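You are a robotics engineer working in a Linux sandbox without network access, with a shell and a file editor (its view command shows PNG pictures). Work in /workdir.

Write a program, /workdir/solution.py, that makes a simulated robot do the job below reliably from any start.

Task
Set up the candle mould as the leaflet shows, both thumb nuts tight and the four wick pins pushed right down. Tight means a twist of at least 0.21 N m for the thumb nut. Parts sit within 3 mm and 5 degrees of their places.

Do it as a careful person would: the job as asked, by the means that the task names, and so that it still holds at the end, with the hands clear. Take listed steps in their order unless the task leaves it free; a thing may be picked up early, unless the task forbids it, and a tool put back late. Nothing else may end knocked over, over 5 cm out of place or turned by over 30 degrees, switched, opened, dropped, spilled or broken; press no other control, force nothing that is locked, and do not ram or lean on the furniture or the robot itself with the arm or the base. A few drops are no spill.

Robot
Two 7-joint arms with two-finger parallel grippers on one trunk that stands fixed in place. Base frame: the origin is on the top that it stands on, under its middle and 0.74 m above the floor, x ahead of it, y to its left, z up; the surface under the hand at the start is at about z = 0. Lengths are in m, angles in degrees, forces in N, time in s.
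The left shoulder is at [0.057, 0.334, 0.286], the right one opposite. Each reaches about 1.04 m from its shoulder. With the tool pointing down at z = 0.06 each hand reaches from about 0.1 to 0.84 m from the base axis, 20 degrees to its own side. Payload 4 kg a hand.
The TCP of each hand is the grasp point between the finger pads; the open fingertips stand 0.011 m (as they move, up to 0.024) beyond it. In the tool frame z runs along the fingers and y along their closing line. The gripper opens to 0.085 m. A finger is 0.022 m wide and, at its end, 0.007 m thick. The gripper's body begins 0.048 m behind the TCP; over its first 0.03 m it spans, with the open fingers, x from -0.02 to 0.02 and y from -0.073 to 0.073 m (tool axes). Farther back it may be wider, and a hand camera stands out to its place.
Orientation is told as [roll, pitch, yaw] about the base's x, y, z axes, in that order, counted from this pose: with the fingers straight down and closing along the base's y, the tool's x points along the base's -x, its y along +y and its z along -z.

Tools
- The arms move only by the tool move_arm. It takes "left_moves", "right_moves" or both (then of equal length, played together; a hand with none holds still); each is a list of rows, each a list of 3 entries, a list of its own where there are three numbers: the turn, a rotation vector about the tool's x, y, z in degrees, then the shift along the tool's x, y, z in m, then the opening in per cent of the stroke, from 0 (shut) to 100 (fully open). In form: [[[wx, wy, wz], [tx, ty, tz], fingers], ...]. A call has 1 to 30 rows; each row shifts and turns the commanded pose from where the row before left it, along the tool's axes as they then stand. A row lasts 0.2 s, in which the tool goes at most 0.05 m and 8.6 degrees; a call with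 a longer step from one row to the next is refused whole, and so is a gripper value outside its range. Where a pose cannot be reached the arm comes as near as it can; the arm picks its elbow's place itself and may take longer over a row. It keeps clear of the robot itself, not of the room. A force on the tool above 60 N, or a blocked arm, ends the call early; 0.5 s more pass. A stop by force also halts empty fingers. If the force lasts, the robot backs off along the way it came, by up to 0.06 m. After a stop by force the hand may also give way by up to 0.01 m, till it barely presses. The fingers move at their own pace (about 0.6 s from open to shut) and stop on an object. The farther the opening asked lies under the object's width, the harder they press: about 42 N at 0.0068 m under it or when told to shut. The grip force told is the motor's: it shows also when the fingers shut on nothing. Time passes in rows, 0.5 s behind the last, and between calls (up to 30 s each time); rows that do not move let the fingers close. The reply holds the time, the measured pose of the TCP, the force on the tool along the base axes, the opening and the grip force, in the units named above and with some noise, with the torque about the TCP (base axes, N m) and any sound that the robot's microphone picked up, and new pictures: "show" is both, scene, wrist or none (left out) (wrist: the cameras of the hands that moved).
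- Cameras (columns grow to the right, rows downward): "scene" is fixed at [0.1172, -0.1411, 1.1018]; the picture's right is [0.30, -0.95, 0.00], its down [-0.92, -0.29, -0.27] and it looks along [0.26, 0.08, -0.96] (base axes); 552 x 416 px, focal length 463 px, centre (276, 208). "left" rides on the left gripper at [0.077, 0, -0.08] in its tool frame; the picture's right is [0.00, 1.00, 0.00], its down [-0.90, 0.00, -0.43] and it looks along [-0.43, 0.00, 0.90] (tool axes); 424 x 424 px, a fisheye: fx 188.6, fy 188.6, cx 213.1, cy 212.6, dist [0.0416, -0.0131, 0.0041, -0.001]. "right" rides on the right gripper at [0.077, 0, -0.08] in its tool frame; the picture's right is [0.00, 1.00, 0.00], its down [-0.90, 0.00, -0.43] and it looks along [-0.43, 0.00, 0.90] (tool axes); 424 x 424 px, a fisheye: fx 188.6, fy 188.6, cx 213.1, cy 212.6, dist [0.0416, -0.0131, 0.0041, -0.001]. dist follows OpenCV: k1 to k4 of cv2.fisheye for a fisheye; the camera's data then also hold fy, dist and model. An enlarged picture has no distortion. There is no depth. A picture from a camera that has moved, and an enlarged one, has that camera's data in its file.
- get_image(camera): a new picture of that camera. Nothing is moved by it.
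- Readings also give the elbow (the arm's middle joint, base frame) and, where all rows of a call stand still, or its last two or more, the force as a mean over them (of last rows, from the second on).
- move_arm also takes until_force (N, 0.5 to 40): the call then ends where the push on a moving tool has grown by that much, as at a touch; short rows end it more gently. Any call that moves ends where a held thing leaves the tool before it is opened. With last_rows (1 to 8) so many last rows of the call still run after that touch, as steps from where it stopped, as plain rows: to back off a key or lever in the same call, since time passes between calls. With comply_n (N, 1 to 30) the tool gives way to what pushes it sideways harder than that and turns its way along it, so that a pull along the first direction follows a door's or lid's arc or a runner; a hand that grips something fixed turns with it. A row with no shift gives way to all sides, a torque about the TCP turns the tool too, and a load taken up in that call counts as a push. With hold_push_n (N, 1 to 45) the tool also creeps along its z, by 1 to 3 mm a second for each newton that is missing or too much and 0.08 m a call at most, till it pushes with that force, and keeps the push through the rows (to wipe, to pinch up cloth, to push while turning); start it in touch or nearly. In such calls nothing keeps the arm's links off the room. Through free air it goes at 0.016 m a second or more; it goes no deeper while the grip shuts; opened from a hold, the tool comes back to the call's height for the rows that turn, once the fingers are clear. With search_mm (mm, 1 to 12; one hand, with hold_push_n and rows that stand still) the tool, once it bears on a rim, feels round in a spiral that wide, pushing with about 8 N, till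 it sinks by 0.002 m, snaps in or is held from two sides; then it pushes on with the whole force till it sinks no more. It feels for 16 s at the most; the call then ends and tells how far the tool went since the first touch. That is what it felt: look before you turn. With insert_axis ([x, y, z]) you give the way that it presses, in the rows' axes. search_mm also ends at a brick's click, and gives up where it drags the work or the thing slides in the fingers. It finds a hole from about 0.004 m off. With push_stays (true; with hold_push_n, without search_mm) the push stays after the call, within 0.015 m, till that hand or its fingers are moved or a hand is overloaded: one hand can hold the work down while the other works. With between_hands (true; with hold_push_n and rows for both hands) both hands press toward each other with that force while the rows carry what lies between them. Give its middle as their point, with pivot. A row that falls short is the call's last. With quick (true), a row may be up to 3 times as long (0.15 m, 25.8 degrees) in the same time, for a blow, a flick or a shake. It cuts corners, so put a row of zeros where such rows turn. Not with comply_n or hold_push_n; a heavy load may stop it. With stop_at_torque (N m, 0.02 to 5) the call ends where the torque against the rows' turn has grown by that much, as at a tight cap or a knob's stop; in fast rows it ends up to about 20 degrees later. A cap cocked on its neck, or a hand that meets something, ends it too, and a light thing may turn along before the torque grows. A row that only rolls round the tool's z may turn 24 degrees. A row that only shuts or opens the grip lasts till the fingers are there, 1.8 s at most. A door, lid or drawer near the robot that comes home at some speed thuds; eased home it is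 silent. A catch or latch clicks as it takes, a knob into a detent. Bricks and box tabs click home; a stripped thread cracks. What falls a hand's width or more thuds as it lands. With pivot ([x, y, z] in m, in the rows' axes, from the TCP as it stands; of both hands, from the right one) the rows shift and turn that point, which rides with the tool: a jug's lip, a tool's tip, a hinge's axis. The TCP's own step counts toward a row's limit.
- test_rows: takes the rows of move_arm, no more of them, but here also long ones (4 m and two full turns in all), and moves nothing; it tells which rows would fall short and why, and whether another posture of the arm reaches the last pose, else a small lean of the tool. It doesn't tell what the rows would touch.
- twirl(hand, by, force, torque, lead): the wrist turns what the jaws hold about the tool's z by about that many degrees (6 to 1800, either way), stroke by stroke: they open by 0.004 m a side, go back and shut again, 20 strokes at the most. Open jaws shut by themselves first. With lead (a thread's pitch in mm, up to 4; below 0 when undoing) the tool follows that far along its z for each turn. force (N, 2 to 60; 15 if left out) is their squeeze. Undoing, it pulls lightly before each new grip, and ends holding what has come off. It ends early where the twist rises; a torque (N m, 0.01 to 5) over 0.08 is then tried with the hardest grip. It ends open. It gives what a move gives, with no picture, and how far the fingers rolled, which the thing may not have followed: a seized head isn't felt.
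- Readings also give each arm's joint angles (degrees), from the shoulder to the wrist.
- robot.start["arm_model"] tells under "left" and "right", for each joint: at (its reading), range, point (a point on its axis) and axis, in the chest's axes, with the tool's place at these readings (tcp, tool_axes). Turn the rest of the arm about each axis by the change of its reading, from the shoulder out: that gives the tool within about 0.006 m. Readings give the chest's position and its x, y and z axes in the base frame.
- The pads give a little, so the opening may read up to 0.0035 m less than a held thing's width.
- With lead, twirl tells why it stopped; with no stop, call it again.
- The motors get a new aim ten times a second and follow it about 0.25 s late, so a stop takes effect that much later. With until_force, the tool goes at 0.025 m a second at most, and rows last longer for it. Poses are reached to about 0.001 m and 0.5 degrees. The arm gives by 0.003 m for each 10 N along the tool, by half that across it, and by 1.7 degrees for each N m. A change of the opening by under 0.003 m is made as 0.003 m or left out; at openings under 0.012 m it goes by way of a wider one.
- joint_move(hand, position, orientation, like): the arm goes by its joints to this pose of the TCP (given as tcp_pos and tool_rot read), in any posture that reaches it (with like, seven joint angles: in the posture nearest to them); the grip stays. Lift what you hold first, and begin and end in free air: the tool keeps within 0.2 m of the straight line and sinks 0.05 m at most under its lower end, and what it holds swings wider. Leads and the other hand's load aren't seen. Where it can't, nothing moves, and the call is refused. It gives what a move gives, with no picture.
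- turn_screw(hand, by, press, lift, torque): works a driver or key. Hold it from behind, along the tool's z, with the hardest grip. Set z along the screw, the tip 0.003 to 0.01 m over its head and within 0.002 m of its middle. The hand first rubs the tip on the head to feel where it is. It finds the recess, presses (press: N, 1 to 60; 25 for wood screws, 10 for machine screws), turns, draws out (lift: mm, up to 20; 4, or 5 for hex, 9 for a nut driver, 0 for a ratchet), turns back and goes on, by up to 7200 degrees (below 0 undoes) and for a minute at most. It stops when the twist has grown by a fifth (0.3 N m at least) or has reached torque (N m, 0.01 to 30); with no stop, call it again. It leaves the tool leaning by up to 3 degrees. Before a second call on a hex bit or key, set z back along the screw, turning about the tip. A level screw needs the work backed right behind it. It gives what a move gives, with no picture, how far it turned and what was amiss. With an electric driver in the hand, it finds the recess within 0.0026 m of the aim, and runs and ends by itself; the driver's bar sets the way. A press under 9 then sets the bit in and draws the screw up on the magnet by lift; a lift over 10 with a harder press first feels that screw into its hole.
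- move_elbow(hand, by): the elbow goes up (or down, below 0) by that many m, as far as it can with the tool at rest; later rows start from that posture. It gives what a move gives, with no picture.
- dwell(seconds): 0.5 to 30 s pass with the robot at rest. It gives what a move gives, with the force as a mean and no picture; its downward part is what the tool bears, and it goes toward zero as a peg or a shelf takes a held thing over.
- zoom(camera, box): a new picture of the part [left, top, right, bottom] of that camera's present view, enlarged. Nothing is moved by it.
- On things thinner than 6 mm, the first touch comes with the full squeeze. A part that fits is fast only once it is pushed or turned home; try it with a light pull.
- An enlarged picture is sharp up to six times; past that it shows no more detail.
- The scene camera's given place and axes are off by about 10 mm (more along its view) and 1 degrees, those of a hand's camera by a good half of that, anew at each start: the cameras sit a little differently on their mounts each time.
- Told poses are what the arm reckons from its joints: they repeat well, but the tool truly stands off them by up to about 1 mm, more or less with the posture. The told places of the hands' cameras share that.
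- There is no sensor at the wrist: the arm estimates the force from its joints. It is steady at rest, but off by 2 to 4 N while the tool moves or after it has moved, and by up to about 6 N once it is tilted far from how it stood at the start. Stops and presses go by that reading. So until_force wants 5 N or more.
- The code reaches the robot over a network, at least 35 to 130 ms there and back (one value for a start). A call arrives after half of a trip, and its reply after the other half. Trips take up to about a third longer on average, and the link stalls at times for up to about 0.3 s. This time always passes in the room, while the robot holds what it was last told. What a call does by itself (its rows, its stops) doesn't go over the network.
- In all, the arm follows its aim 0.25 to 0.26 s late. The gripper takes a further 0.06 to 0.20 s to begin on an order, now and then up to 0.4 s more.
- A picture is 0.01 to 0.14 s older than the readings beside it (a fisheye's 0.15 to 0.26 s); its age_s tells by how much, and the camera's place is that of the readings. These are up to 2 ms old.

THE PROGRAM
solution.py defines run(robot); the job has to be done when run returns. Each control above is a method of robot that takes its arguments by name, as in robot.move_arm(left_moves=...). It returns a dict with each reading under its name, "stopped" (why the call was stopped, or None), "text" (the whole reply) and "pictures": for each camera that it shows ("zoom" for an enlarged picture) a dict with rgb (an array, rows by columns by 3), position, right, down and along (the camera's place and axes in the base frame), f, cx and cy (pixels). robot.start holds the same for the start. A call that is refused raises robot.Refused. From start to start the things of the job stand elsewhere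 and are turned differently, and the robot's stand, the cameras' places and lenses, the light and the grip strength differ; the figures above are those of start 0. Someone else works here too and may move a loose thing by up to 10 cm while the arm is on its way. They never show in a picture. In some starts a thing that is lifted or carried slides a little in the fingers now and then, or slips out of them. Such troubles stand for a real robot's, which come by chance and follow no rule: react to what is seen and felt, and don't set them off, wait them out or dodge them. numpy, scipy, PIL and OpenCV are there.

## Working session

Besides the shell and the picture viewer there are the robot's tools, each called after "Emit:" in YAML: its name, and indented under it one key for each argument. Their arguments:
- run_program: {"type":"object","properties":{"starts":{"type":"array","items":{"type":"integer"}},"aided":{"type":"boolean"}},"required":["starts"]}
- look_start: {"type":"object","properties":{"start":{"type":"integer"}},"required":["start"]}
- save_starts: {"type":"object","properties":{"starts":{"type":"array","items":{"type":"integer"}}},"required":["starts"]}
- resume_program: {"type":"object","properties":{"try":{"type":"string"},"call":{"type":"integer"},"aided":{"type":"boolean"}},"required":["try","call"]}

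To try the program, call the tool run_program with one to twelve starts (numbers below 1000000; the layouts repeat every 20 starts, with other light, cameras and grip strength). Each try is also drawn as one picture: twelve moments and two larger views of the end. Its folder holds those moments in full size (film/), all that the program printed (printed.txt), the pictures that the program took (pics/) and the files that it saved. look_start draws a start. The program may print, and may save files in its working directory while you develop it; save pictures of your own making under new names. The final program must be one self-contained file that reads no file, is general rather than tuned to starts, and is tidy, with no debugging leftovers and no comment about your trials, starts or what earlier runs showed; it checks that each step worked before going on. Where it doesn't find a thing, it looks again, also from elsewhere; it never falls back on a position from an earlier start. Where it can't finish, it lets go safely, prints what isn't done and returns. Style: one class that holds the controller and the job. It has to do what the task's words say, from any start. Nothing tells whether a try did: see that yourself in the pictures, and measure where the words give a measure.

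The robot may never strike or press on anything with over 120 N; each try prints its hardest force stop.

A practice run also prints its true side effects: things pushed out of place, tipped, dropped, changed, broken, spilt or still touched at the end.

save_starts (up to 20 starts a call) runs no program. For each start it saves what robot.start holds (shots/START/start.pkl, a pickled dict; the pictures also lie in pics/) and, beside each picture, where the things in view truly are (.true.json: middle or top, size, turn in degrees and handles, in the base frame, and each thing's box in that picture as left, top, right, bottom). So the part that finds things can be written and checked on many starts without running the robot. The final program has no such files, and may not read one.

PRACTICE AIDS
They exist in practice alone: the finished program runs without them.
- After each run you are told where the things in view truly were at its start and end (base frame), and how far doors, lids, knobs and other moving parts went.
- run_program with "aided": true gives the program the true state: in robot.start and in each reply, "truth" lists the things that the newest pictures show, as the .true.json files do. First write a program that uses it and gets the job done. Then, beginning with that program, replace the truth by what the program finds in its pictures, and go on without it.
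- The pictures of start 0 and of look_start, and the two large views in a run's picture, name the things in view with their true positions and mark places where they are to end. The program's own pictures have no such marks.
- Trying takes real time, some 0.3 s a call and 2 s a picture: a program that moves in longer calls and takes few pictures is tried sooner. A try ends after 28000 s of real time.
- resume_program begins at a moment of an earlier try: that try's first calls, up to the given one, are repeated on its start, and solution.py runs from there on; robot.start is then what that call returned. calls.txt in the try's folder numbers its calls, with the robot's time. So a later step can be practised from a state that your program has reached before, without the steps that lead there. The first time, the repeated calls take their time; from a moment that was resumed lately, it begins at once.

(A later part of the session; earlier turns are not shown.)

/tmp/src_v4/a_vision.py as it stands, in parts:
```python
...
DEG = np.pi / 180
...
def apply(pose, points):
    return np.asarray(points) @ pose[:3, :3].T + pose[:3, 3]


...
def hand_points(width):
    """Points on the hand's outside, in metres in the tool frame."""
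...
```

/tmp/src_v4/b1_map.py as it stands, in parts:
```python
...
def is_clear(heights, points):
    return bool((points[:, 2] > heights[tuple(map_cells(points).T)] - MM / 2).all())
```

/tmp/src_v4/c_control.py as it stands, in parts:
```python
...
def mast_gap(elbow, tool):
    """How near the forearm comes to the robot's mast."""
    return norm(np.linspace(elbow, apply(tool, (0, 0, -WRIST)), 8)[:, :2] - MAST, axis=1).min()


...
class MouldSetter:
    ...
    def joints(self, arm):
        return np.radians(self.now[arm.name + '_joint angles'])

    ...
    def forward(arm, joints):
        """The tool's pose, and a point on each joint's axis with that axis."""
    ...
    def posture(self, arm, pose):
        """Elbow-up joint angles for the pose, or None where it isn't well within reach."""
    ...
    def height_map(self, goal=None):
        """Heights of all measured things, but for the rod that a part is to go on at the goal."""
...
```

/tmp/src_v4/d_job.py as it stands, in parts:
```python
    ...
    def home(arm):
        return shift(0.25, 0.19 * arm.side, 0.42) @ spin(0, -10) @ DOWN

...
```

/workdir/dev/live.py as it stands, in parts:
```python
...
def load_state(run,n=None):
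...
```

Emit:
run_program:
  starts: [136,138,146,149,132,133,135,137,139]
  aided: true

```text
start 136: the program ran to its end; ended at 2053 s after 986 calls; force stops 0; side effects: none; picture: runs/019_start136/film.png
truly, at the start (base frame, m): mould base middle [0.349, 0.069, 0.083], turned -87.0 degrees; silicone plug middle [0.271, 0.364, 0.013], turned 123.0 degrees; mould tube middle [0.368, 0.311, 0.045], turned -41.0 degrees; wick pin middle [0.441, -0.192, 0.084], turned -90.0 degrees; silicone plug middle [0.634, 0.285, 0.013], turned -22.0 degrees; mould tube middle [0.068, 0.222, 0.045], turned 117.0 degrees; wick pin middle [0.441, -0.231, 0.084], turned -90.0 degrees; silicone plug middle [0.163, 0.035, 0.013], turned -146.0 degrees; mould tube middle [0.231, 0.271, 0.045], turned 102.0 degrees; wick pin middle [0.441, -0.27, 0.084], turned -90.0 degrees; silicone plug middle [0.177, 0.193, 0.013], turned -39.0 degrees; mould tube middle [0.492, 0.293, 0.045], turned 177.0 degrees; wick pin middle [0.441, -0.309, 0.084], turned -90.0 degrees; pouring plate middle [0.255, 0.05, 0.019], turned -90.0 degrees; pin guide bar middle [0.464, 0.054, 0.017], turned -85.0 degrees; spacer middle [0.431, -0.424, 0.01], turned -117.0 degrees
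truly, at the end (base frame, m): mould base middle [0.349, 0.069, 0.083], turned -87.0 degrees; silicone plug middle [0.351, 0.039, 0.025], turned 46.0 degrees; mould tube middle [0.436, 0.331, 0.02], turned -47.0 degrees; wick pin middle [0.441, -0.192, 0.084], turned -90.0 degrees; silicone plug middle [0.345, 0.159, 0.025], turned 107.0 degrees; mould tube middle [0.349, 0.098, 0.071], turned 63.0 degrees; wick pin middle [0.441, -0.231, 0.084], turned -90.0 degrees; silicone plug middle [0.348, 0.098, 0.025], turned -91.0 degrees; mould tube middle [0.355, -0.021, 0.071], turned 47.0 degrees; wick pin middle [0.441, -0.27, 0.084], turned -90.0 degrees; silicone plug middle [0.354, -0.021, 0.025], turned -87.0 degrees; mould tube middle [0.351, 0.038, 0.071], turned 161.0 degrees; wick pin middle [0.441, -0.309, 0.084], turned -90.0 degrees; pouring plate middle [0.255, 0.05, 0.019], turned -90.0 degrees; pin guide bar middle [0.183, 0.072, 0.005], turned -90.0 degrees; spacer middle [0.304, -0.248, 0.01], turned -126.0 degrees
Stopped: no tube can be reached. Not done: 1 x tube, 1 x plate, 2 x spacer, 1 x bar, 2 x nut, 4 x pin
built 7 MB 628

start 138: the program ran to its end; ended at 1717 s after 935 calls; force stops 0; side effects: none; picture: runs/019_start138/film.png
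truly, at the start (base frame, m): mould base middle [0.354, 0.057, 0.083], turned -89.0 degrees; silicone plug middle [0.151, 0.284, 0.013], turned -141.0 degrees; mould tube middle [0.161, 0.411, 0.045], turned 85.0 degrees; wick pin middle [0.441, -0.142, 0.084], turned -90.0 degrees; silicone plug middle [0.341, 0.388, 0.013], turned -58.0 degrees; mould tube middle [0.466, 0.347, 0.045], turned -169.0 degrees; wick pin middle [0.441, -0.181, 0.084], turned -90.0 degrees; silicone plug middle [0.157, 0.008, 0.013], turned 78.0 degrees; mould tube middle [0.414, 0.431, 0.045], turned 74.0 degrees; wick pin middle [0.441, -0.22, 0.084], turned -90.0 degrees; silicone plug middle [0.533, 0.364, 0.013], turned -125.0 degrees; mould tube middle [0.255, 0.338, 0.045], turned -156.0 degrees; wick pin middle [0.441, -0.259, 0.084], turned -90.0 degrees; pouring plate middle [0.255, 0.1, 0.019], turned -90.0 degrees; pin guide bar middle [0.475, 0.1, 0.017], turned -90.0 degrees; spacer middle [0.538, -0.179, 0.01], turned 147.0 degrees
truly, at the end (base frame, m): mould base middle [0.354, 0.058, 0.083], turned -89.0 degrees; silicone plug middle [0.354, 0.087, 0.025], turned 150.0 degrees; mould tube middle [0.353, 0.148, 0.071], turned 26.0 degrees; wick pin middle [0.357, -0.032, 0.097], turned -68.0 degrees; silicone plug middle [0.356, -0.033, 0.025], turned -65.0 degrees; mould tube middle [0.355, 0.027, 0.071], turned -177.0 degrees; wick pin middle [0.417, -0.069, 0.041], turned 179.0 degrees; silicone plug middle [0.353, 0.148, 0.025], turned 156.0 degrees; mould tube middle [0.357, -0.033, 0.071], turned 66.0 degrees; wick pin middle [0.354, 0.088, 0.097], turned -59.0 degrees; silicone plug middle [0.355, 0.027, 0.025], turned -174.0 degrees; mould tube middle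 [0.354, 0.088, 0.071], turned -145.0 degrees; wick pin middle [0.355, 0.028, 0.097], turned -88.0 degrees; pouring plate middle [0.355, 0.058, 0.118], turned -89.0 degrees; pin guide bar middle [0.355, 0.058, 0.149], turned -89.0 degrees; spacer middle [0.357, -0.08, 0.134], turned -172.0 degrees
Stopped: no pin can be reached. Not done: 1 x pin
built 17 MB 493

start 146: the program ran to its end; ended at 1804 s after 1132 calls; force stops 0; side effects: none; picture: runs/019_start146/film.png
truly, at the start (base frame, m): mould base middle [0.354, 0.139, 0.083], turned -93.0 degrees; silicone plug middle [0.144, 0.387, 0.013], turned -135.0 degrees; mould tube middle [0.224, 0.407, 0.045], turned 127.0 degrees; wick pin middle [0.441, -0.142, 0.084], turned -90.0 degrees; silicone plug middle [0.274, 0.341, 0.013], turned -93.0 degrees; mould tube middle [0.385, 0.365, 0.045], turned -97.0 degrees; wick pin middle [0.441, -0.181, 0.084], turned -90.0 degrees; silicone plug middle [0.114, 0.229, 0.013], turned -152.0 degrees; mould tube middle [0.373, 0.467, 0.045], turned -70.0 degrees; wick pin middle [0.441, -0.22, 0.084], turned -90.0 degrees; silicone plug middle [0.561, 0.426, 0.013], turned 127.0 degrees; mould tube middle [0.483, 0.336, 0.045], turned 95.0 degrees; wick pin middle [0.441, -0.259, 0.084], turned -90.0 degrees; pouring plate middle [0.255, 0.1, 0.019], turned -90.0 degrees; pin guide bar middle [0.462, 0.104, 0.017], turned -93.0 degrees; spacer middle [0.209, -0.336, 0.01], turned -97.0 degrees
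truly, at the end (base frame, m): mould base middle [0.354, 0.138, 0.083], turned -93.0 degrees; silicone plug middle [0.358, 0.228, 0.025], turned 164.0 degrees; mould tube middle [0.359, 0.227, 0.071], turned -136.0 degrees; wick pin middle [0.351, 0.049, 0.097], turned -72.0 degrees; silicone plug middle [0.353, 0.108, 0.025], turned -88.0 degrees; mould tube middle [0.353, 0.107, 0.071], turned -150.0 degrees; wick pin middle [0.441, -0.181, 0.084], turned -90.0 degrees; silicone plug middle [0.356, 0.168, 0.025], turned 165.0 degrees; mould tube middle [0.356, 0.167, 0.071], turned -83.0 degrees; wick pin middle [0.441, -0.22, 0.084], turned -90.0 degrees; silicone plug middle [0.35, 0.048, 0.025], turned 106.0 degrees; mould tube middle [0.35, 0.048, 0.071], turned 53.0 degrees; wick pin middle [0.651, -0.178, 0.005], turned 130.0 degrees; pouring plate middle [0.354, 0.138, 0.118], turned -93.0 degrees; pin guide bar middle [0.355, 0.139, 0.149], turned -93.0 degrees; spacer middle [0.36, 0.276, 0.134], turned -83.0 degrees
Stopped: the pin sticks above its seat. Not done: 3 x pin
built 15 MB 416

start 149: the program ran to its end; ended at 2583 s after 1299 calls; force stops 0; side effects: none; picture: runs/019_start149/film.png
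truly, at the start (base frame, m): mould base middle [0.365, 0.34, 0.083], turned -89.0 degrees; silicone plug middle [0.17, 0.42, 0.013], turned 154.0 degrees; mould tube middle [0.22, 0.501, 0.045], turned -88.0 degrees; wick pin middle [0.441, 0.108, 0.084], turned -90.0 degrees; silicone plug middle [0.329, 0.578, 0.013], turned -82.0 degrees; mould tube middle [0.385, 0.706, 0.045], turned -80.0 degrees; wick pin middle [0.441, 0.069, 0.084], turned -90.0 degrees; silicone plug middle [0.44, 0.631, 0.013], turned 6.0 degrees; mould tube middle [0.209, 0.64, 0.045], turned -42.0 degrees; wick pin middle [0.441, 0.03, 0.084], turned -90.0 degrees; silicone plug middle [0.413, 0.544, 0.013], turned -74.0 degrees; mould tube middle [0.566, 0.649, 0.045], turned -166.0 degrees; wick pin middle [0.441, -0.009, 0.084], turned -90.0 degrees; pouring plate middle [0.076, 0.569, 0.007], turned 84.0 degrees; pin guide bar middle [0.474, 0.349, 0.017], turned -89.0 degrees; spacer middle [0.292, 0.016, 0.01], turned -124.0 degrees
truly, at the end (base frame, m): mould base middle [0.366, 0.34, 0.083], turned -89.0 degrees; silicone plug middle [0.365, 0.37, 0.025], turned 155.0 degrees; mould tube middle [0.364, 0.43, 0.071], turned -107.0 degrees; wick pin middle [0.476, 0.235, 0.005], turned -137.0 degrees; silicone plug middle [0.367, 0.31, 0.025], turned -106.0 degrees; mould tube middle [0.366, 0.31, 0.071], turned -137.0 degrees; wick pin middle [0.369, 0.25, 0.097], turned -89.0 degrees; silicone plug middle [0.368, 0.25, 0.025], turned -82.0 degrees; mould tube middle [0.365, 0.371, 0.071], turned -151.0 degrees; wick pin middle [0.368, 0.31, 0.097], turned -68.0 degrees; silicone plug middle [0.364, 0.43, 0.025], turned -34.0 degrees; mould tube middle [0.368, 0.25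, 0.071], turned 106.0 degrees; wick pin middle [0.366, 0.371, 0.097], turned 1.0 degrees; pouring plate middle [0.366, 0.34, 0.118], turned 91.0 degrees; pin guide bar middle [0.366, 0.34, 0.149], turned -89.0 degrees; spacer middle [0.369, 0.202, 0.134], turned -122.0 degrees
Stopped: no pin can be reached. Not done: 1 x pin
built 17 MB 702

start 132: the program ran to its end; ended at 1577 s after 752 calls; force stops 0; side effects: none; picture: runs/019_start132/film.png
truly, at the start (base frame, m): mould base middle [0.365, -0.069, 0.083], turned -85.0 degrees; silicone plug middle [0.381, 0.256, 0.013], turned -53.0 degrees; mould tube middle [0.411, 0.343, 0.045], turned -66.0 degrees; wick pin middle [0.441, -0.292, 0.084], turned -90.0 degrees; silicone plug middle [0.203, 0.211, 0.013], turned -87.0 degrees; mould tube middle [0.235, 0.147, 0.045], turned 128.0 degrees; wick pin middle [0.441, -0.331, 0.084], turned -90.0 degrees; silicone plug middle [0.562, 0.124, 0.013], turned -64.0 degrees; mould tube middle [0.311, 0.166, 0.045], turned -175.0 degrees; wick pin middle [0.441, -0.37, 0.084], turned -90.0 degrees; silicone plug middle [0.543, 0.277, 0.013], turned 134.0 degrees; mould tube middle [0.057, 0.187, 0.045], turned 106.0 degrees; wick pin middle [0.441, -0.409, 0.084], turned -90.0 degrees; pouring plate middle [0.144, -0.042, 0.007], turned 92.0 degrees; pin guide bar middle [0.475, -0.05, 0.017], turned -90.0 degrees; spacer middle [0.315, -0.381, 0.01], turned 32.0 degrees
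truly, at the end (base frame, m): mould base middle [0.365, -0.069, 0.083], turned -85.0 degrees; silicone plug middle [0.367, -0.099, 0.025], turned -79.0 degrees; mould tube middle [0.357, 0.021, 0.071], turned -71.0 degrees; wick pin middle [0.367, -0.099, 0.096], turned -84.0 degrees; silicone plug middle [0.357, 0.021, 0.025], turned -123.0 degrees; mould tube middle [0.373, -0.159, 0.071], turned 123.0 degrees; wick pin middle [0.363, -0.04, 0.096], turned -85.0 degrees; silicone plug middle [0.362, -0.039, 0.025], turned -120.0 degrees; mould tube middle [0.367, -0.099, 0.071], turned -170.0 degrees; wick pin middle [0.372, -0.158, 0.096], turned -85.0 degrees; silicone plug middle [0.372, -0.159, 0.025], turned 128.0 degrees; mould tube middle [0.362, -0.039, 0.071], turned 30.0 degrees; wick pin middle [0.357, 0.021, 0.096], turned -85.0 degrees; pouring plate middle [0.365, -0.069, 0.117], turned 95.0 degrees; pin guide bar middle [0.365, -0.069, 0.149], turned -85.0 degrees; spacer middle [0.377, -0.206, 0.133], turned 38.0 degrees
built 18 MB 409

start 133: the program ran to its end; ended at 18 s after 4 calls; force stops 0; side effects: none; picture: runs/019_start133/film.png
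truly, at the start (base frame, m): mould base middle [0.392, 0.076, 0.083], turned -92.0 degrees; silicone plug middle [0.17, 0.105, 0.013], turned 102.0 degrees; mould tube middle [0.378, 0.389, 0.045], turned 7.0 degrees; wick pin middle [0.441, -0.192, 0.084], turned -90.0 degrees; silicone plug middle [0.182, 0.35, 0.013], turned -161.0 degrees; mould tube middle [0.532, 0.417, 0.045], turned 14.0 degrees; wick pin middle [0.441, -0.231, 0.084], turned -90.0 degrees; silicone plug middle [0.305, 0.463, 0.013], turned 166.0 degrees; mould tube middle [0.268, 0.334, 0.045], turned 105.0 degrees; wick pin middle [0.441, -0.27, 0.084], turned -90.0 degrees; silicone plug middle [0.345, 0.316, 0.013], turned -99.0 degrees; mould tube middle [0.45, 0.455, 0.045], turned 122.0 degrees; wick pin middle [0.441, -0.309, 0.084], turned -90.0 degrees; pouring plate middle [0.255, 0.05, 0.019], turned -90.0 degrees; pin guide bar middle [0.469, 0.053, 0.017], turned -91.0 degrees; spacer middle [0.342, -0.336, 0.01], turned -42.0 degrees
truly, at the end (base frame, m): mould base middle [0.392, 0.076, 0.083], turned -92.0 degrees; silicone plug middle [0.17, 0.105, 0.013], turned 102.0 degrees; mould tube middle [0.378, 0.389, 0.045], turned 7.0 degrees; wick pin middle [0.441, -0.192, 0.084], turned -90.0 degrees; silicone plug middle [0.182, 0.35, 0.013], turned -161.0 degrees; mould tube middle [0.532, 0.417, 0.045], turned 14.0 degrees; wick pin middle [0.441, -0.231, 0.084], turned -90.0 degrees; silicone plug middle [0.305, 0.463, 0.013], turned 166.0 degrees; mould tube middle [0.268, 0.334, 0.045], turned 105.0 degrees; wick pin middle [0.441, -0.27, 0.084], turned -90.0 degrees; silicone plug middle [0.345, 0.316, 0.013], turned -99.0 degrees; mould tube middle [0.45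, 0.455, 0.045], turned 122.0 degrees; wick pin middle [0.441, -0.309, 0.084], turned -90.0 degrees; pouring plate middle [0.255, 0.05, 0.019], turned -90.0 degrees; pin guide bar middle [0.469, 0.053, 0.017], turned -91.0 degrees; spacer middle [0.342, -0.336, 0.01], turned -42.0 degrees
Stopped: there is no free way for the left arm. Not done: 4 x plug, 4 x tube, 1 x plate, 2 x spacer, 1 x bar, 2 x nut, 4 x pin
built 0 MB 129

start 135: the program ran to its end; ended at 19 s after 4 calls; force stops 0; side effects: none; picture: runs/019_start135/film.png
truly, at the start (base frame, m): mould base middle [0.353, 0.11, 0.083], turned 93.0 degrees; silicone plug middle [0.145, 0.08, 0.013], turned 87.0 degrees; mould tube middle [0.494, 0.46, 0.045], turned -80.0 degrees; wick pin middle [0.441, -0.092, 0.084], turned -90.0 degrees; silicone plug middle [0.086, 0.249, 0.013], turned -81.0 degrees; mould tube middle [0.328, 0.308, 0.045], turned 179.0 degrees; wick pin middle [0.441, -0.131, 0.084], turned -90.0 degrees; silicone plug middle [0.35, 0.388, 0.013], turned -161.0 degrees; mould tube middle [0.346, 0.56, 0.045], turned -157.0 degrees; wick pin middle [0.441, -0.17, 0.084], turned -90.0 degrees; silicone plug middle [0.449, 0.347, 0.013], turned 34.0 degrees; mould tube middle [0.292, 0.463, 0.045], turned 144.0 degrees; wick pin middle [0.441, -0.209, 0.084], turned -90.0 degrees; pouring plate middle [0.255, 0.15, 0.019], turned -90.0 degrees; pin guide bar middle [0.475, 0.15, 0.017], turned -90.0 degrees; spacer middle [0.64, -0.066, 0.01], turned -68.0 degrees
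truly, at the end (base frame, m): mould base middle [0.353, 0.11, 0.083], turned 93.0 degrees; silicone plug middle [0.145, 0.08, 0.013], turned 87.0 degrees; mould tube middle [0.494, 0.46, 0.045], turned -80.0 degrees; wick pin middle [0.441, -0.092, 0.084], turned -90.0 degrees; silicone plug middle [0.086, 0.249, 0.013], turned -81.0 degrees; mould tube middle [0.328, 0.308, 0.045], turned 179.0 degrees; wick pin middle [0.441, -0.131, 0.084], turned -90.0 degrees; silicone plug middle [0.35, 0.388, 0.013], turned -161.0 degrees; mould tube middle [0.346, 0.56, 0.045], turned -157.0 degrees; wick pin middle [0.441, -0.17, 0.084], turned -90.0 degrees; silicone plug middle [0.449, 0.347, 0.013], turned 34.0 degrees; mould tube middle [0.292, 0.463, 0.045], turned 144.0 degrees; wick pin middle [0.441, -0.209, 0.084], turned -90.0 degrees; pouring plate middle [0.255, 0.15, 0.019], turned -90.0 degrees; pin guide bar middle [0.475, 0.15, 0.017], turned -90.0 degrees; spacer middle [0.64, -0.066, 0.01], turned -68.0 degrees
Stopped: there is no free way for the left arm. Not done: 4 x plug, 4 x tube, 1 x plate, 2 x spacer, 1 x bar, 2 x nut, 4 x pin
built 0 MB 128

start 137: the program ran to its end; ended at 1554 s after 778 calls; force stops 0; side effects: none; picture: runs/019_start137/film.png
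truly, at the start (base frame, m): mould base middle [0.273, 0.011, 0.083], turned -84.0 degrees; silicone plug middle [0.057, 0.126, 0.013], turned 16.0 degrees; mould tube middle [0.155, 0.365, 0.045], turned -171.0 degrees; wick pin middle [0.341, -0.242, 0.084], turned -90.0 degrees; silicone plug middle [0.158, 0.228, 0.013], turned -108.0 degrees; mould tube middle [0.076, -0.052, 0.045], turned 103.0 degrees; wick pin middle [0.341, -0.281, 0.084], turned -90.0 degrees; silicone plug middle [0.533, 0.259, 0.013], turned -130.0 degrees; mould tube middle [0.382, 0.264, 0.045], turned 116.0 degrees; wick pin middle [0.342, -0.32, 0.084], turned -90.0 degrees; silicone plug middle [0.294, 0.315, 0.013], turned -66.0 degrees; mould tube middle [0.344, 0.383, 0.045], turned -25.0 degrees; wick pin middle [0.342, -0.359, 0.084], turned -90.0 degrees; pouring plate middle [0.155, 0.0, 0.019], turned -90.0 degrees; pin guide bar middle [0.375, 0.0, 0.017], turned -90.0 degrees; spacer middle [0.23, -0.443, 0.01], turned -97.0 degrees
truly, at the end (base frame, m): mould base middle [0.273, 0.011, 0.083], turned -84.0 degrees; silicone plug middle [0.276, -0.019, 0.025], turned -48.0 degrees; mould tube middle [0.264, 0.101, 0.071], turned 52.0 degrees; wick pin middle [0.277, -0.019, 0.096], turned -80.0 degrees; silicone plug middle [0.283, -0.078, 0.025], turned -162.0 degrees; mould tube middle [0.271, 0.041, 0.071], turned 110.0 degrees; wick pin middle [0.27, 0.041, 0.096], turned -84.0 degrees; silicone plug middle [0.27, 0.041, 0.025], turned -101.0 degrees; mould tube middle [0.283, -0.078, 0.071], turned 117.0 degrees; wick pin middle [0.283, -0.079, 0.096], turned -81.0 degrees; silicone plug middle [0.264, 0.101, 0.025], turned -130.0 degrees; mould tube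 middle [0.276, -0.02, 0.071], turned -49.0 degrees; wick pin middle [0.264, 0.101, 0.096], turned -41.0 degrees; pouring plate middle [0.273, 0.011, 0.117], turned -84.0 degrees; pin guide bar middle [0.274, 0.011, 0.149], turned -84.0 degrees; spacer middle [0.287, -0.126, 0.133], turned 174.0 degrees
built 18 MB 410

start 139: the program ran to its end; ended at 1039 s after 550 calls; force stops 0; side effects: none; picture: runs/019_start139/film.png
truly, at the start (base frame, m): mould base middle [0.346, -0.078, 0.083], turned 141.0 degrees; silicone plug middle [0.197, -0.237, 0.013], turned 18.0 degrees; mould tube middle [0.106, -0.01, 0.045], turned 162.0 degrees; wick pin middle [0.589, -0.248, 0.084], turned -45.0 degrees; silicone plug middle [0.342, 0.249, 0.013], turned -27.0 degrees; mould tube middle [0.179, 0.08, 0.045], turned 34.0 degrees; wick pin middle [0.617, -0.276, 0.084], turned -45.0 degrees; silicone plug middle [0.161, -0.069, 0.013], turned 70.0 degrees; mould tube middle [0.21, 0.145, 0.045], turned 139.0 degrees; wick pin middle [0.644, -0.303, 0.084], turned -45.0 degrees; silicone plug middle [0.126, -0.139, 0.013], turned -43.0 degrees; mould tube middle [0.01, 0.101, 0.045], turned 39.0 degrees; wick pin middle [0.672, -0.331, 0.084], turned -45.0 degrees; pouring plate middle [0.3, -0.427, 0.007], turned -62.0 degrees; pin guide bar middle [0.442, -0.053, 0.017], turned -45.0 degrees; spacer middle [0.497, -0.261, 0.01], turned -179.0 degrees
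truly, at the end (base frame, m): mould base middle [0.346, -0.078, 0.083], turned 141.0 degrees; silicone plug middle [0.324, -0.059, 0.025], turned 48.0 degrees; mould tube middle [0.324, -0.058, 0.071], turned 123.0 degrees; wick pin middle [0.589, -0.248, 0.084], turned -45.0 degrees; silicone plug middle [0.37, -0.097, 0.025], turned -25.0 degrees; mould tube middle [0.417, -0.135, 0.071], turned 85.0 degrees; wick pin middle [0.617, -0.276, 0.084], turned -45.0 degrees; silicone plug middle [0.417, -0.135, 0.025], turned -8.0 degrees; mould tube middle [0.371, -0.098, 0.071], turned -179.0 degrees; wick pin middle [0.644, -0.303, 0.084], turned -45.0 degrees; silicone plug middle [0.277, -0.021, 0.025], turned -3.0 degrees; mould tube middle [0.278, -0.021, 0.071], turned 24.0 degrees; wick pin middle [0.672, -0.331, 0.084], turned -45.0 degrees; pouring plate middle [0.347, -0.078, 0.118], turned -39.0 degrees; pin guide bar middle [0.442, -0.053, 0.017], turned -45.0 degrees; spacer middle [0.454, -0.165, 0.134], turned 179.0 degrees
Stopped: no spacer can be reached. Not done: 1 x spacer, 1 x bar, 2 x nut, 4 x pin
built 10 MB 454
```

```bash
cd /workdir; cat runs/019_start133/log.txt | cut -c1-260; cat runs/019_start135/log.txt | cut -c1-260 | head; for s in 132 137 139; do echo "== $s"; grep -E "^!!|REFUSED|SEEK|identify|Traceback|=====" runs/019_start$s/log.txt | cut -c1-200; done
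```

```text
      #1 t4 move_ l  [249.4 190.  419.8] [  0.3 -10.2  -0.2] F[-1.7  0.6 -0.8] T[ -2 -16   1] w85.2 g0 
      #2 t6 move_ r  [ 250.3 -189.7  419.7] [  0.2 -10.1   0. ] F[1.1 0.2 1.5] T[ -3  19 -16] w85.2 g0 
!! first_look: RuntimeError there is no free way for the left arm
!! survey: RuntimeError there is no free way for the left arm
      #3 t17 joint r  [  63.7 -593.7  419.8] [   0.1    0.  -180. ] F[1.  0.3 2.2] T[  8   7 -15] w85.2 g0 
      #1 t4 move_ l  [249.5 189.8 419.7] [  0.  -10.    0.2] F[-0.9 -0.2 -1.7] T[  1 -13  -1] w85.2 g0 
      #2 t6 move_ r  [ 250.6 -189.5  420.1] [  0.1 -10.    0.1] F[1.4 2.6 0.4] T[-54  25   0] w85.2 g0 
!! first_look: RuntimeError there is no free way for the left arm
!! survey: RuntimeError there is no free way for the left arm
      #3 t18 joint r  [  63.9 -593.7  420. ] [   0.3    0.  -179.9] F[0.9 0.7 1.8] T[-3 -1  9] w85.2 g0 
== 132
  install 5s =========== plug -90 done at call 93, t 139, real 332 cpu 42
  install 4s =========== plug -30 done at call 123, t 188, real 430 cpu 46
  install 4s =========== plug 30 done at call 153, t 237, real 528 cpu 50
  install 3s =========== plug 90 done at call 189, t 299, real 651 cpu 53
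  install 6s =========== tube -90 done at call 222, t 350, real 761 cpu 61
  install 5s =========== tube -30 done at call 253, t 398, real 859 cpu 66
  install 4s =========== tube 30 done at call 285, t 446, real 965 cpu 71
  install 5s =========== tube 90 done at call 319, t 504, real 1087 cpu 76
  install 6s =========== plate 0 done at call 358, t 558, real 1251 cpu 82
  install 5s =========== spacer -137.5 done at call 391, t 614, real 1348 cpu 86
  install 5s =========== spacer 137.5 done at call 422, t 671, real 1470 cpu 91
  install 4s =========== bar 0 done at call 458, t 715, real 1601 cpu 95
!! fetch: RuntimeError the nut is not where it was
!! take: RuntimeError the nut is not where it was
!! install: RuntimeError the nut is not where it was
  SEEK nut [ 263.1 -159.4    8. ]
    identify nut #471 at [ 263.1 -159.4   12. ] floor 0 cpu 11 None
    identify nut #498 at [ 182. -156.   15.] floor 0 cpu 3 [ 181.1 -155.6    8. ] lean 0 askew False m0.89 n112
  install 6s =========== nut -137.5 done at call 545, t 1054, real 3175 cpu 123
  install 13s =========== nut 137.5 done at call 604, t 1339, real 4531 cpu 136
  install 5s =========== pin -90 done at call 644, t 1404, real 4772 cpu 141
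  install 4s =========== pin -30 done at call 678, t 1454, real 4987 cpu 146
  install 3s =========== pin 30 done at call 712, t 1505, real 5223 cpu 149
  install 4s =========== pin 90 done at call 749, t 1562, real 5497 cpu 152
== 137
  install 4s =========== plug -90 done at call 109, t 160, real 361 cpu 47
  install 4s =========== plug -30 done at call 140, t 205, real 472 cpu 51
!! fetch: RuntimeError the plug is not where it was
!! take: RuntimeError the plug is not where it was
!! install: RuntimeError the plug is not where it was
  SEEK plug [531.9 259.3  12.7]
    identify plug #156 at [531.9 259.3  12. ] floor 0 cpu 11 None
    identify plug #181 at [576. 326.  18.] floor 0 cpu 5 [582.3 327.   12.7] lean 0 askew False m0.80 n245
  install 5s =========== plug 30 done at call 216, t 338, real 728 cpu 78
  install 18s =========== plug 90 done at call 265, t 433, real 912 cpu 97
  install 5s =========== tube -90 done at call 296, t 480, real 1017 cpu 105
  install 5s =========== tube -30 done at call 327, t 526, real 1113 cpu 110
  install 4s =========== tube 30 done at call 357, t 569, real 1198 cpu 114
  install 7s =========== tube 90 done at call 393, t 622, real 1307 cpu 121
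  install 7s =========== plate 0 done at call 435, t 673, real 1442 cpu 128
  install 5s =========== spacer -137.5 done at call 465, t 724, real 1542 cpu 133
  install 11s =========== spacer 137.5 done at call 506, t 800, real 1730 cpu 144
  install 6s =========== bar 0 done at call 547, t 852, real 1871 cpu 150
  install 7s =========== nut -137.5 done at call 590, t 1103, real 3298 cpu 156
  install 3s =========== nut 137.5 done at call 630, t 1328, real 4501 cpu 160
  install 6s =========== pin -90 done at call 667, t 1386, real 4721 cpu 165
  install 4s =========== pin -30 done at call 701, t 1434, real 4894 cpu 170
  install 4s =========== pin 30 done at call 738, t 1486, real 5135 cpu 173
  install 4s =========== pin 90 done at call 775, t 1539, real 5337 cpu 177
== 139
!! travel: RuntimeError there is no free way for the left arm
!! travel: RuntimeError there is no free way for the left arm
!! travel: RuntimeError there is no free way for the left arm
    identify pin #78 at [ 563.7 -219.7  151.5] floor 0 cpu 4 [ 591.1 -246.2  151.5] lean 1 askew False m0.88 n57
    identify pin #82 at [ 633.8 -299.4  151.5] floor 0 cpu 4 [ 619.1 -274.7  151.5] lean 1 askew False m0.88 n78
  install 4s =========== plug -90 done at call 113, t 184, real 450 cpu 76
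  install 4s =========== plug -30 done at call 146, t 234, real 561 cpu 81
  install 4s =========== plug 30 done at call 180, t 298, real 687 cpu 85
  install 4s =========== plug 90 done at call 210, t 342, real 782 cpu 89
!! fetch: RuntimeError the spacer has slipped out
!! look_ahead: RuntimeError the spacer has slipped out
  SEEK spacer [ 264.2 -115.   231.2]
    identify spacer #225 at [ 264.2 -115.    12. ] floor 0 cpu 1 [ 294.4 -126.3   10. ] lean 90 askew False m0.76 n58
  install 6s =========== tube -90 done at call 256, t 469, real 1122 cpu 223
  install 4s =========== tube -30 done at call 289, t 516, real 1225 cpu 227
!! travel: RuntimeError the tube has slipped out
!! aim: RuntimeError the tube has slipped out
!! install: RuntimeError the tube has slipped out
  SEEK tube [ 87.9 178.3 427.3]
    identify tube #307 at [ 87.9 178.3  12. ] floor 0 cpu 6 None
    identify tube #333 at [-433.5  367.8    0. ] floor 0 cpu 6 None
!! go_over: RuntimeError no hand can get over a place
!! go_over: RuntimeError no hand can get over a place
    identify tube #340 at [290. 260.   0.] floor 0 cpu 6 None
    identify tube #344 at [332.4 237.2   0. ] floor 0 cpu 2 [330.1 256.5  19.7] lean 90 askew False m0.83 n146
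  install 5s =========== tube 30 done at call 374, t 670, real 1515 cpu 265
!! fetch: RuntimeError the tube has slipped out
!! take: RuntimeError the tube has slipped out
!! install: RuntimeError the tube has slipped out
  SEEK tube [299.9 244.4 187. ]
    identify tube #391 at [299.9 244.4  12. ] floor 0 cpu 6 None
    identify tube #421 at [-433.5  367.8    0. ] floor 0 cpu 6 None
!! go_over: RuntimeError no hand can get over a place
!! go_over: RuntimeError no hand can get over a place
    identify tube #428 at [274.  311.8   0. ] floor 0 cpu 2 [268.5 309.8  19.8] lean 90 askew False m0.86 n127
  install 21s =========== tube 90 done at call 480, t 904, real 1969 cpu 327
  install 6s =========== plate 0 done at call 519, t 964, real 2125 cpu 333
  install 4s =========== spacer -137.5 done at call 548, t 1004, real 2236 cpu 337
!! choose: RuntimeError no spacer can be reached
!! take: RuntimeError no spacer can be reached
!! install: RuntimeError no spacer can be reached
!! choose: RuntimeError no spacer can be reached
!! take: RuntimeError no spacer can be reached
!! install: RuntimeError no spacer can be reached
!! choose: RuntimeError no spacer can be reached
!! take: RuntimeError no spacer can be reached
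!! install: RuntimeError no spacer can be reached
!! choose: RuntimeError no spacer can be reached
!! take: RuntimeError no spacer can be reached
!! install: RuntimeError no spacer can be reached
!! choose: RuntimeError no spacer can be reached
!! take: RuntimeError no spacer can be reached
!! install: RuntimeError no spacer can be reached
!! choose: RuntimeError no spacer can be reached
!! take: RuntimeError no spacer can be reached
!! install: RuntimeError no spacer can be reached
!! choose: RuntimeError no spacer can be reached
!! take: RuntimeError no spacer can be reached
!! install: RuntimeError no spacer can be reached
!! choose: RuntimeError no spacer can be reached
!! take: RuntimeError no spacer can be reached
!! install: RuntimeError no spacer can be reached
!! choose: RuntimeError no spacer can be reached
!! take: RuntimeError no spacer can be reached
!! install: RuntimeError no spacer can be reached
!! choose: RuntimeError no spacer can be reached
!! take: RuntimeError no spacer can be reached
!! install: RuntimeError no spacer can be reached
!! persist: RuntimeError no spacer can be reached
```

```bash
cd /workdir && cat > /tmp/a.py <<'EOF'
exec(open('/workdir/dev/live.py').read())
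for r in ('019_start133','019_start135'):
    s=load_state(r); a=s.arms[0]; print(s.joints(a)/DEG, s.now['left_elbow'])
    pose,chain,_=s.forward(a,s.joints(a)); print(chain[3]*1000,mast_gap(chain[3],pose), a.points[0]*1000)
    e=s.posture(a,s.home(a)); print(e/DEG)
    H=s.height_map(); pts=hand_points(85)[::3]
    for j in np.linspace(s.joints(a),e,6):
        pose,chain,_=s.forward(a,j); print(pose[:3,3]*1000,mast_gap(chain[3],pose),is_clear(H,apply(pose,pts)))
EOF
python /tmp/a.py; sed -n 1,60p runs/019_start139/log.txt | cut -c1-220
```

```text
[ 113.1   45.3  149.3  100.8  -29.7  109.4 -149.7] [-0.0429, 0.046, 0.5791]
[-42.3  45.8 579.6] 0.04647248459693508 [ 60.1 329.8 157.6]
[ 45.3 -16.1   0.   99.7   7.1  89.3 135.1]
[249.6 190.8 419.6] 0.04647248459693508 True
[272.8 216.  363.1] 0.1293819249595737 True
[275.7 227.1 334.1] 0.22044278782275828 True
[273.8 224.3 335. ] 0.3019026961203801 True
[268.9 211.4 365.3] 0.35725752077131456 True
[250.1 190.  420.2] 0.3097713688565808 True
[ 111.5   46.1  149.8  100.8  -30.4  110.5 -148.5] [-0.036, 0.0392, 0.575]
[-35.9  39.5 575.2] 0.04190823020543497 [ 60.  330.  157.5]
[ 45.4 -16.1   0.   99.6   7.1  89.5 135. ]
[249.9 189.7 419.4] 0.04190823020543497 True
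[272.2 216.1 363.4] 0.1293503660901143 True
[274.3 228.1 334.8] 0.2198670561214493 True
[272.4 226.2 335.4] 0.3009214739462608 True
[268.5 213.  365.3] 0.3574579087732212 True
[250.2 189.9 420.7] 0.30982694573416353 True
      #1 t2 move_ l  [250.9 189.5 419.8] [ -0.2 -10.   -0.1] F[ 2.3  1.6 -1. ] T[-7 29 -3] w85.1 g0 
      #2 t5 move_ r  [ 249.3 -189.6  420.3] [  0.3 -10.3  -0.1] F[ 0.8 -0.7 -2.2] T[ 6 12  0] w85.1 g0 
      #3 t9 joint l  [249.9 189.9 419.8] [ -0.3 -10.2  -0.1] F[ 0.6  1.1 -0.8] T[ 0  5 -5] w85.1 g0 
      #5 t10 move_ l  [250.  189.9 419.8] [ -0.3 -10.1  -0.1] F[ 0.6  1.  -0.9] T[ 2  7 -5] w85.1 g0 
      #9 t13 move_ l  [250.  190.  419.9] [  0.  -10.   -0.1] F[ 0.8  1.3 -0.8] T[-11  -3 -13] w51.1 g0 
      #13 t15 move_ l  [250.  190.  419.9] [  0.  -10.   -0.1] F[ 0.8  1.  -0.8] T[ -8  -3 -13] w85.1 g0 
  calibrate 1s True [ 79.3   1.8 -84.5][-20.3 -20.1  88. ]
      #14 t20 joint r  [ 249.9 -190.1  419.4] [ -0.1 -10.   -0.1] F[-0.1 -1.8 -0.5] T[28  2 14] w85.1 g0 
      #16 t22 move_ r  [ 249.9 -190.2  419.6] [ -0.1 -10.1  -0.1] F[-0.2 -1.9 -0.5] T[28  1 14] w85.1 g0 
      #20 t25 move_ r  [ 249.9 -190.2  419.5] [ -0.1 -10.1  -0.1] F[-0.1 -1.9 -0.6] T[28  1 14] w51.1 g0 
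      #24 t27 move_ r  [ 249.9 -190.2  419.5] [ -0.1 -10.1  -0.1] F[ 0.  -1.8 -0.6] T[28  2 14] w85.1 g0 
  calibrate 1s True [ 70.3   3.9 -71.2][-19.5 -19.2  88.1]
  first_look 7s [440.6 -51.6   0. ][ 0.   0.  45.2]
!! travel: RuntimeError there is no free way for the left arm
      #39 t40 joint r  [ 241.4 -518.   419.8] [   0.1    0.1 -134.6] F[ 0.5  1.6 -0.9] T[-9 42  8] w85.1 g0 
      #41 t48 joint l  [114.5 188.  420.4] [-0.1  0.2 90.1] F[ 1.1 -0.4 -2. ] T[8 4 2] w85.1 g0 
      #43 t49 move_ l  [114.4 187.9 420.3] [-0.1  0.2 90.1] F[ 1.  -0.3 -1.8] T[7 4 1] w85.1 g0 
      #51 t53 joint l  [ 179.2 -102.6  420.6] [-0.1 -0.1 90.1] F[ 0.8  2.  -0.4] T[-19  17  -8] w85.1 g0 
      #53 t55 move_ l  [ 179.1 -102.2  420.6] [-0.1  0.  90.1] F[ 0.8  1.6 -0.5] T[-17  13  -7] w85.1 g0 
  find_base 6s True [346.9 -77.8   0. ][ -0.   -0.  140.9]
  take_stock 21s 4 charts base [346.9 -77.8   0. ][ -0.   -0.  140.9] pla[ 300.9 -427.8]1.89 bar[440.7 -51.7]1.79 pin[ 591.5 -247.1]1.26 tub[ 10.1 100.3]1.91 tub[106.1 -10.8]1.81 tub[178.9  78.9]1.74 tub[210.4 144.5]1.70
!! travel: RuntimeError there is no free way for the left arm
!! travel: RuntimeError there is no free way for the left arm
      #61 t88 joint l  [313.6 -66.1 419.8] [ 0.   0.  90.1] F[-1.9  1.  -0.7] T[  7 -38  -4] w85.1 g0 
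      #63 t90 move_ l  [312.9 -66.1 420.4] [-0.1  0.  90.1] F[-1.6  0.9 -0.8] T[  5 -29  -2] w85.1 g0 
  take_stock 9s 5 charts base [346.9 -77.8   0. ][ -0.   -0.  140.9] pla[ 300.9 -427.8]1.89 bar[440.7 -51.7]1.79 pin[ 591.5 -247.1]1.26 tub[ 10.1 100.3]1.91 tub[106.1 -10.8]1.81 tub[178.9  78.9]1.74 tub[210.4 144.5]1.70 
  suspects 3s pin True [ 619 -274] [ 564 -220] [ 634 -299] [ 578 -245] [ 604 -273] [ 548 -219] [ 138 -152] [ 606 -272] [ 576 -246] [ 188 -222]
      #71 t106 joint l  [208.7 303.6 430.6] [ -0.1   0.  123.7] F[ 0.9  0.9 -0.9] T[-11  20  -2] w85.1 g0 
      #72 t110 joint l  [ 70.3 481.4 430.7] [   0.1    0.  -168.5] F[ 1.2  1.  -1.1] T[-9  8  0] w85.1 g0 
      #73 t114 joint l  [-124.4  517.9  420.2] [   0.    -0.1 -134.6] F[ 1.1  1.9 -1. ] T[-9 11 -5] w85.1 g0 
      #75 t120 joint r  [ 563.6 -219.3  224.5] [  -0.1   -0.3 -150.1] F[-0.6  0.5 -0.4] T[-7 -3  3] w85.1 g0 
      #77 t121 move_ r  [ 563.5 -219.6  224.9] [  -0.1   -0.2 -150.1] F[-0.5  0.5 -0.2] T[-7 -2  3] w85.1 g0 
    identify pin #78 at [ 563.7 -219.7  151.5] floor 0 cpu 4 [ 591.1 -246.2  151.5] lean 1 askew False m0.88 n57
      #79 t127 joint r  [ 633.9 -299.7  224.6] [ -0.2  -0.2 179.7] F[-1.4  1.5 -0.6] T[-24   2  10] w85.1 g0 
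      #81 t129 move_ r  [ 633.7 -299.2  224.8] [ -0.2  -0.1 179.9] F[-1.3  1.6 -0.7] T[-25   3  10] w85.1 g0 
    identify pin #82 at [ 633.8 -299.4  151.5] floor 0 cpu 4 [ 619.1 -274.7  151.5] lean 1 askew False m0.88 n78
  take_stock 2s 5 charts base [346.9 -77.8   0. ][ -0.   -0.  140.9] pla[ 300.9 -427.8]1.89 bar[440.7 -51.7]1.79 pin[ 591.5 -247.1]1.26 tub[ 10.1 100.3]1.91 tub[106.1 -10.8]1.81 tub[178.9  78.9]1.74 tub[210.4 144.5]1.70 
  choose 2s right cost 5.6 pick 0.0 put 5.0 w33 tilt 0 plug at [161.4 -72.5   0. ] lean 0
      #83 t139 move_ r  [ 633.7 -299.3  224.8] [ -0.2  -0.1 179.9] F[-1.5  1.4 -0.5] T[-22   0  10] w45.2 g0 
      #84 t143 joint r  [161.2 -72.2 225.3] [  0.   -0.1 -90.1] F[ 0.3  0.9 -2.6] T[-5 18 10] w45.2 g0 
    fit locate plug #86 [-0.7  3.4 -0.4][ 0. -0. -0.] m0.89 n324
      #87 t145 move_ r  [160.8 -69.1 225. ] [  0.   -0.1 -90. ] F[-1.3 -0.1 -2.3] T[ 12 -10  -2] w45.2 g0 
      #88 t152 move_ r until=9 [160.5 -68.6  63.6] [  0.1   0.2 -90.1] F[-1.6  1.2  0.2] T[-13 -10   5] w45.2 g0 
    fit locate plug #89 [-0.3 -0.2 -0.3][-0. -0. -0.] m0.91 n289
      #90 t155 move_ r until=9 [160.7 -69.9  37.7] [  0.1   0.2 -90.1] F[0.2 0.8 1.2] T[-13  30  14] w45.2 g0 
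      #91 t156 move_ r  [160.7 -69.7  37.8] [  0.1   0.3 -90.1] F[0.2 1.3 1.3] T[-12  29  14] w32.4 g29 
      #92 t157 move_ r  [160.5 -69.8  58.1] [  0.1   0.3 -90.1] F[-0.2  1.1 -2.3] T[ -9  10 -23] w32.4 g29 
      #93 t159 move_ r  [161.5 -69.4 238.6] [  0.1   0.2 -90.1] F[ 1.6 -0.8 -1.9] T[24 40 -2] w32.4 g29 
      #94 t162 joint r  [ 417.1 -134.8  238.4] [   0.    -0.1 -168.9] F[-2.1  0.4  0.3] T[  6 -21 -10] w32.4 g28 
    fit look_in_hand plug #96 [ 0.1 -0.1  0.1][-0.  -0.2 -0. ] m0.93 n255
    fit locate_base base #97 [ 0.8  0.1 -0. ][-0. -0.  0.] m0.80 n557
      #99 t171 move_ r until=9 [ 415.4 -134.6   88. ] [   0.     0.  -169.3] F[-0.1 -0.6 -0.4] T[15  9  5] w32.4 g29 
    fit locate_base base #100 [-0.2  0.4 -0. ][ 0.  -0.   0.2] m0.72 n206
      #102 t173 move_ r until=9 [ 415.9 -135.4   66.5] [  -0.1    0.4 -168.8] F[-1.4  1.  -1.6] T[-25  -3  -8] w32.4 g29 
    fit look_in_hand plug #103 [-0. -0. -0.][ 0.   0.1 -0. ] m0.87 n240
      #104 t175 move_ r until=9 [ 415.6 -133.7   61.1] [   0.     0.  -169.3] F[-1.7 -0.3 -0.5] T[15  4 12] w32.4 g29 
      #105 t176 move_ r until=9 [ 416.  -134.8   62. ] [   0.     0.  -168.8] F[-1.1 -0.7 -1.5] T[ 9 19  9] w32.4 g29 
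  line_up 0s plug [ 0.1 -0.4 11.4]
      #106 t178 move_ r until=7 [ 415.4 -134.3   53.7] [  -0.1    0.4 -168.8] F[ 0.4 -0.2 -0.1] T[11 35 -2] w32.4 g29 stopped in row 6 (right hand): TOUCH
    fit look_in_hand plug #107 [-0.2  0.   0.1][ 0.1  1.  -0. ] m0.81 n224
```

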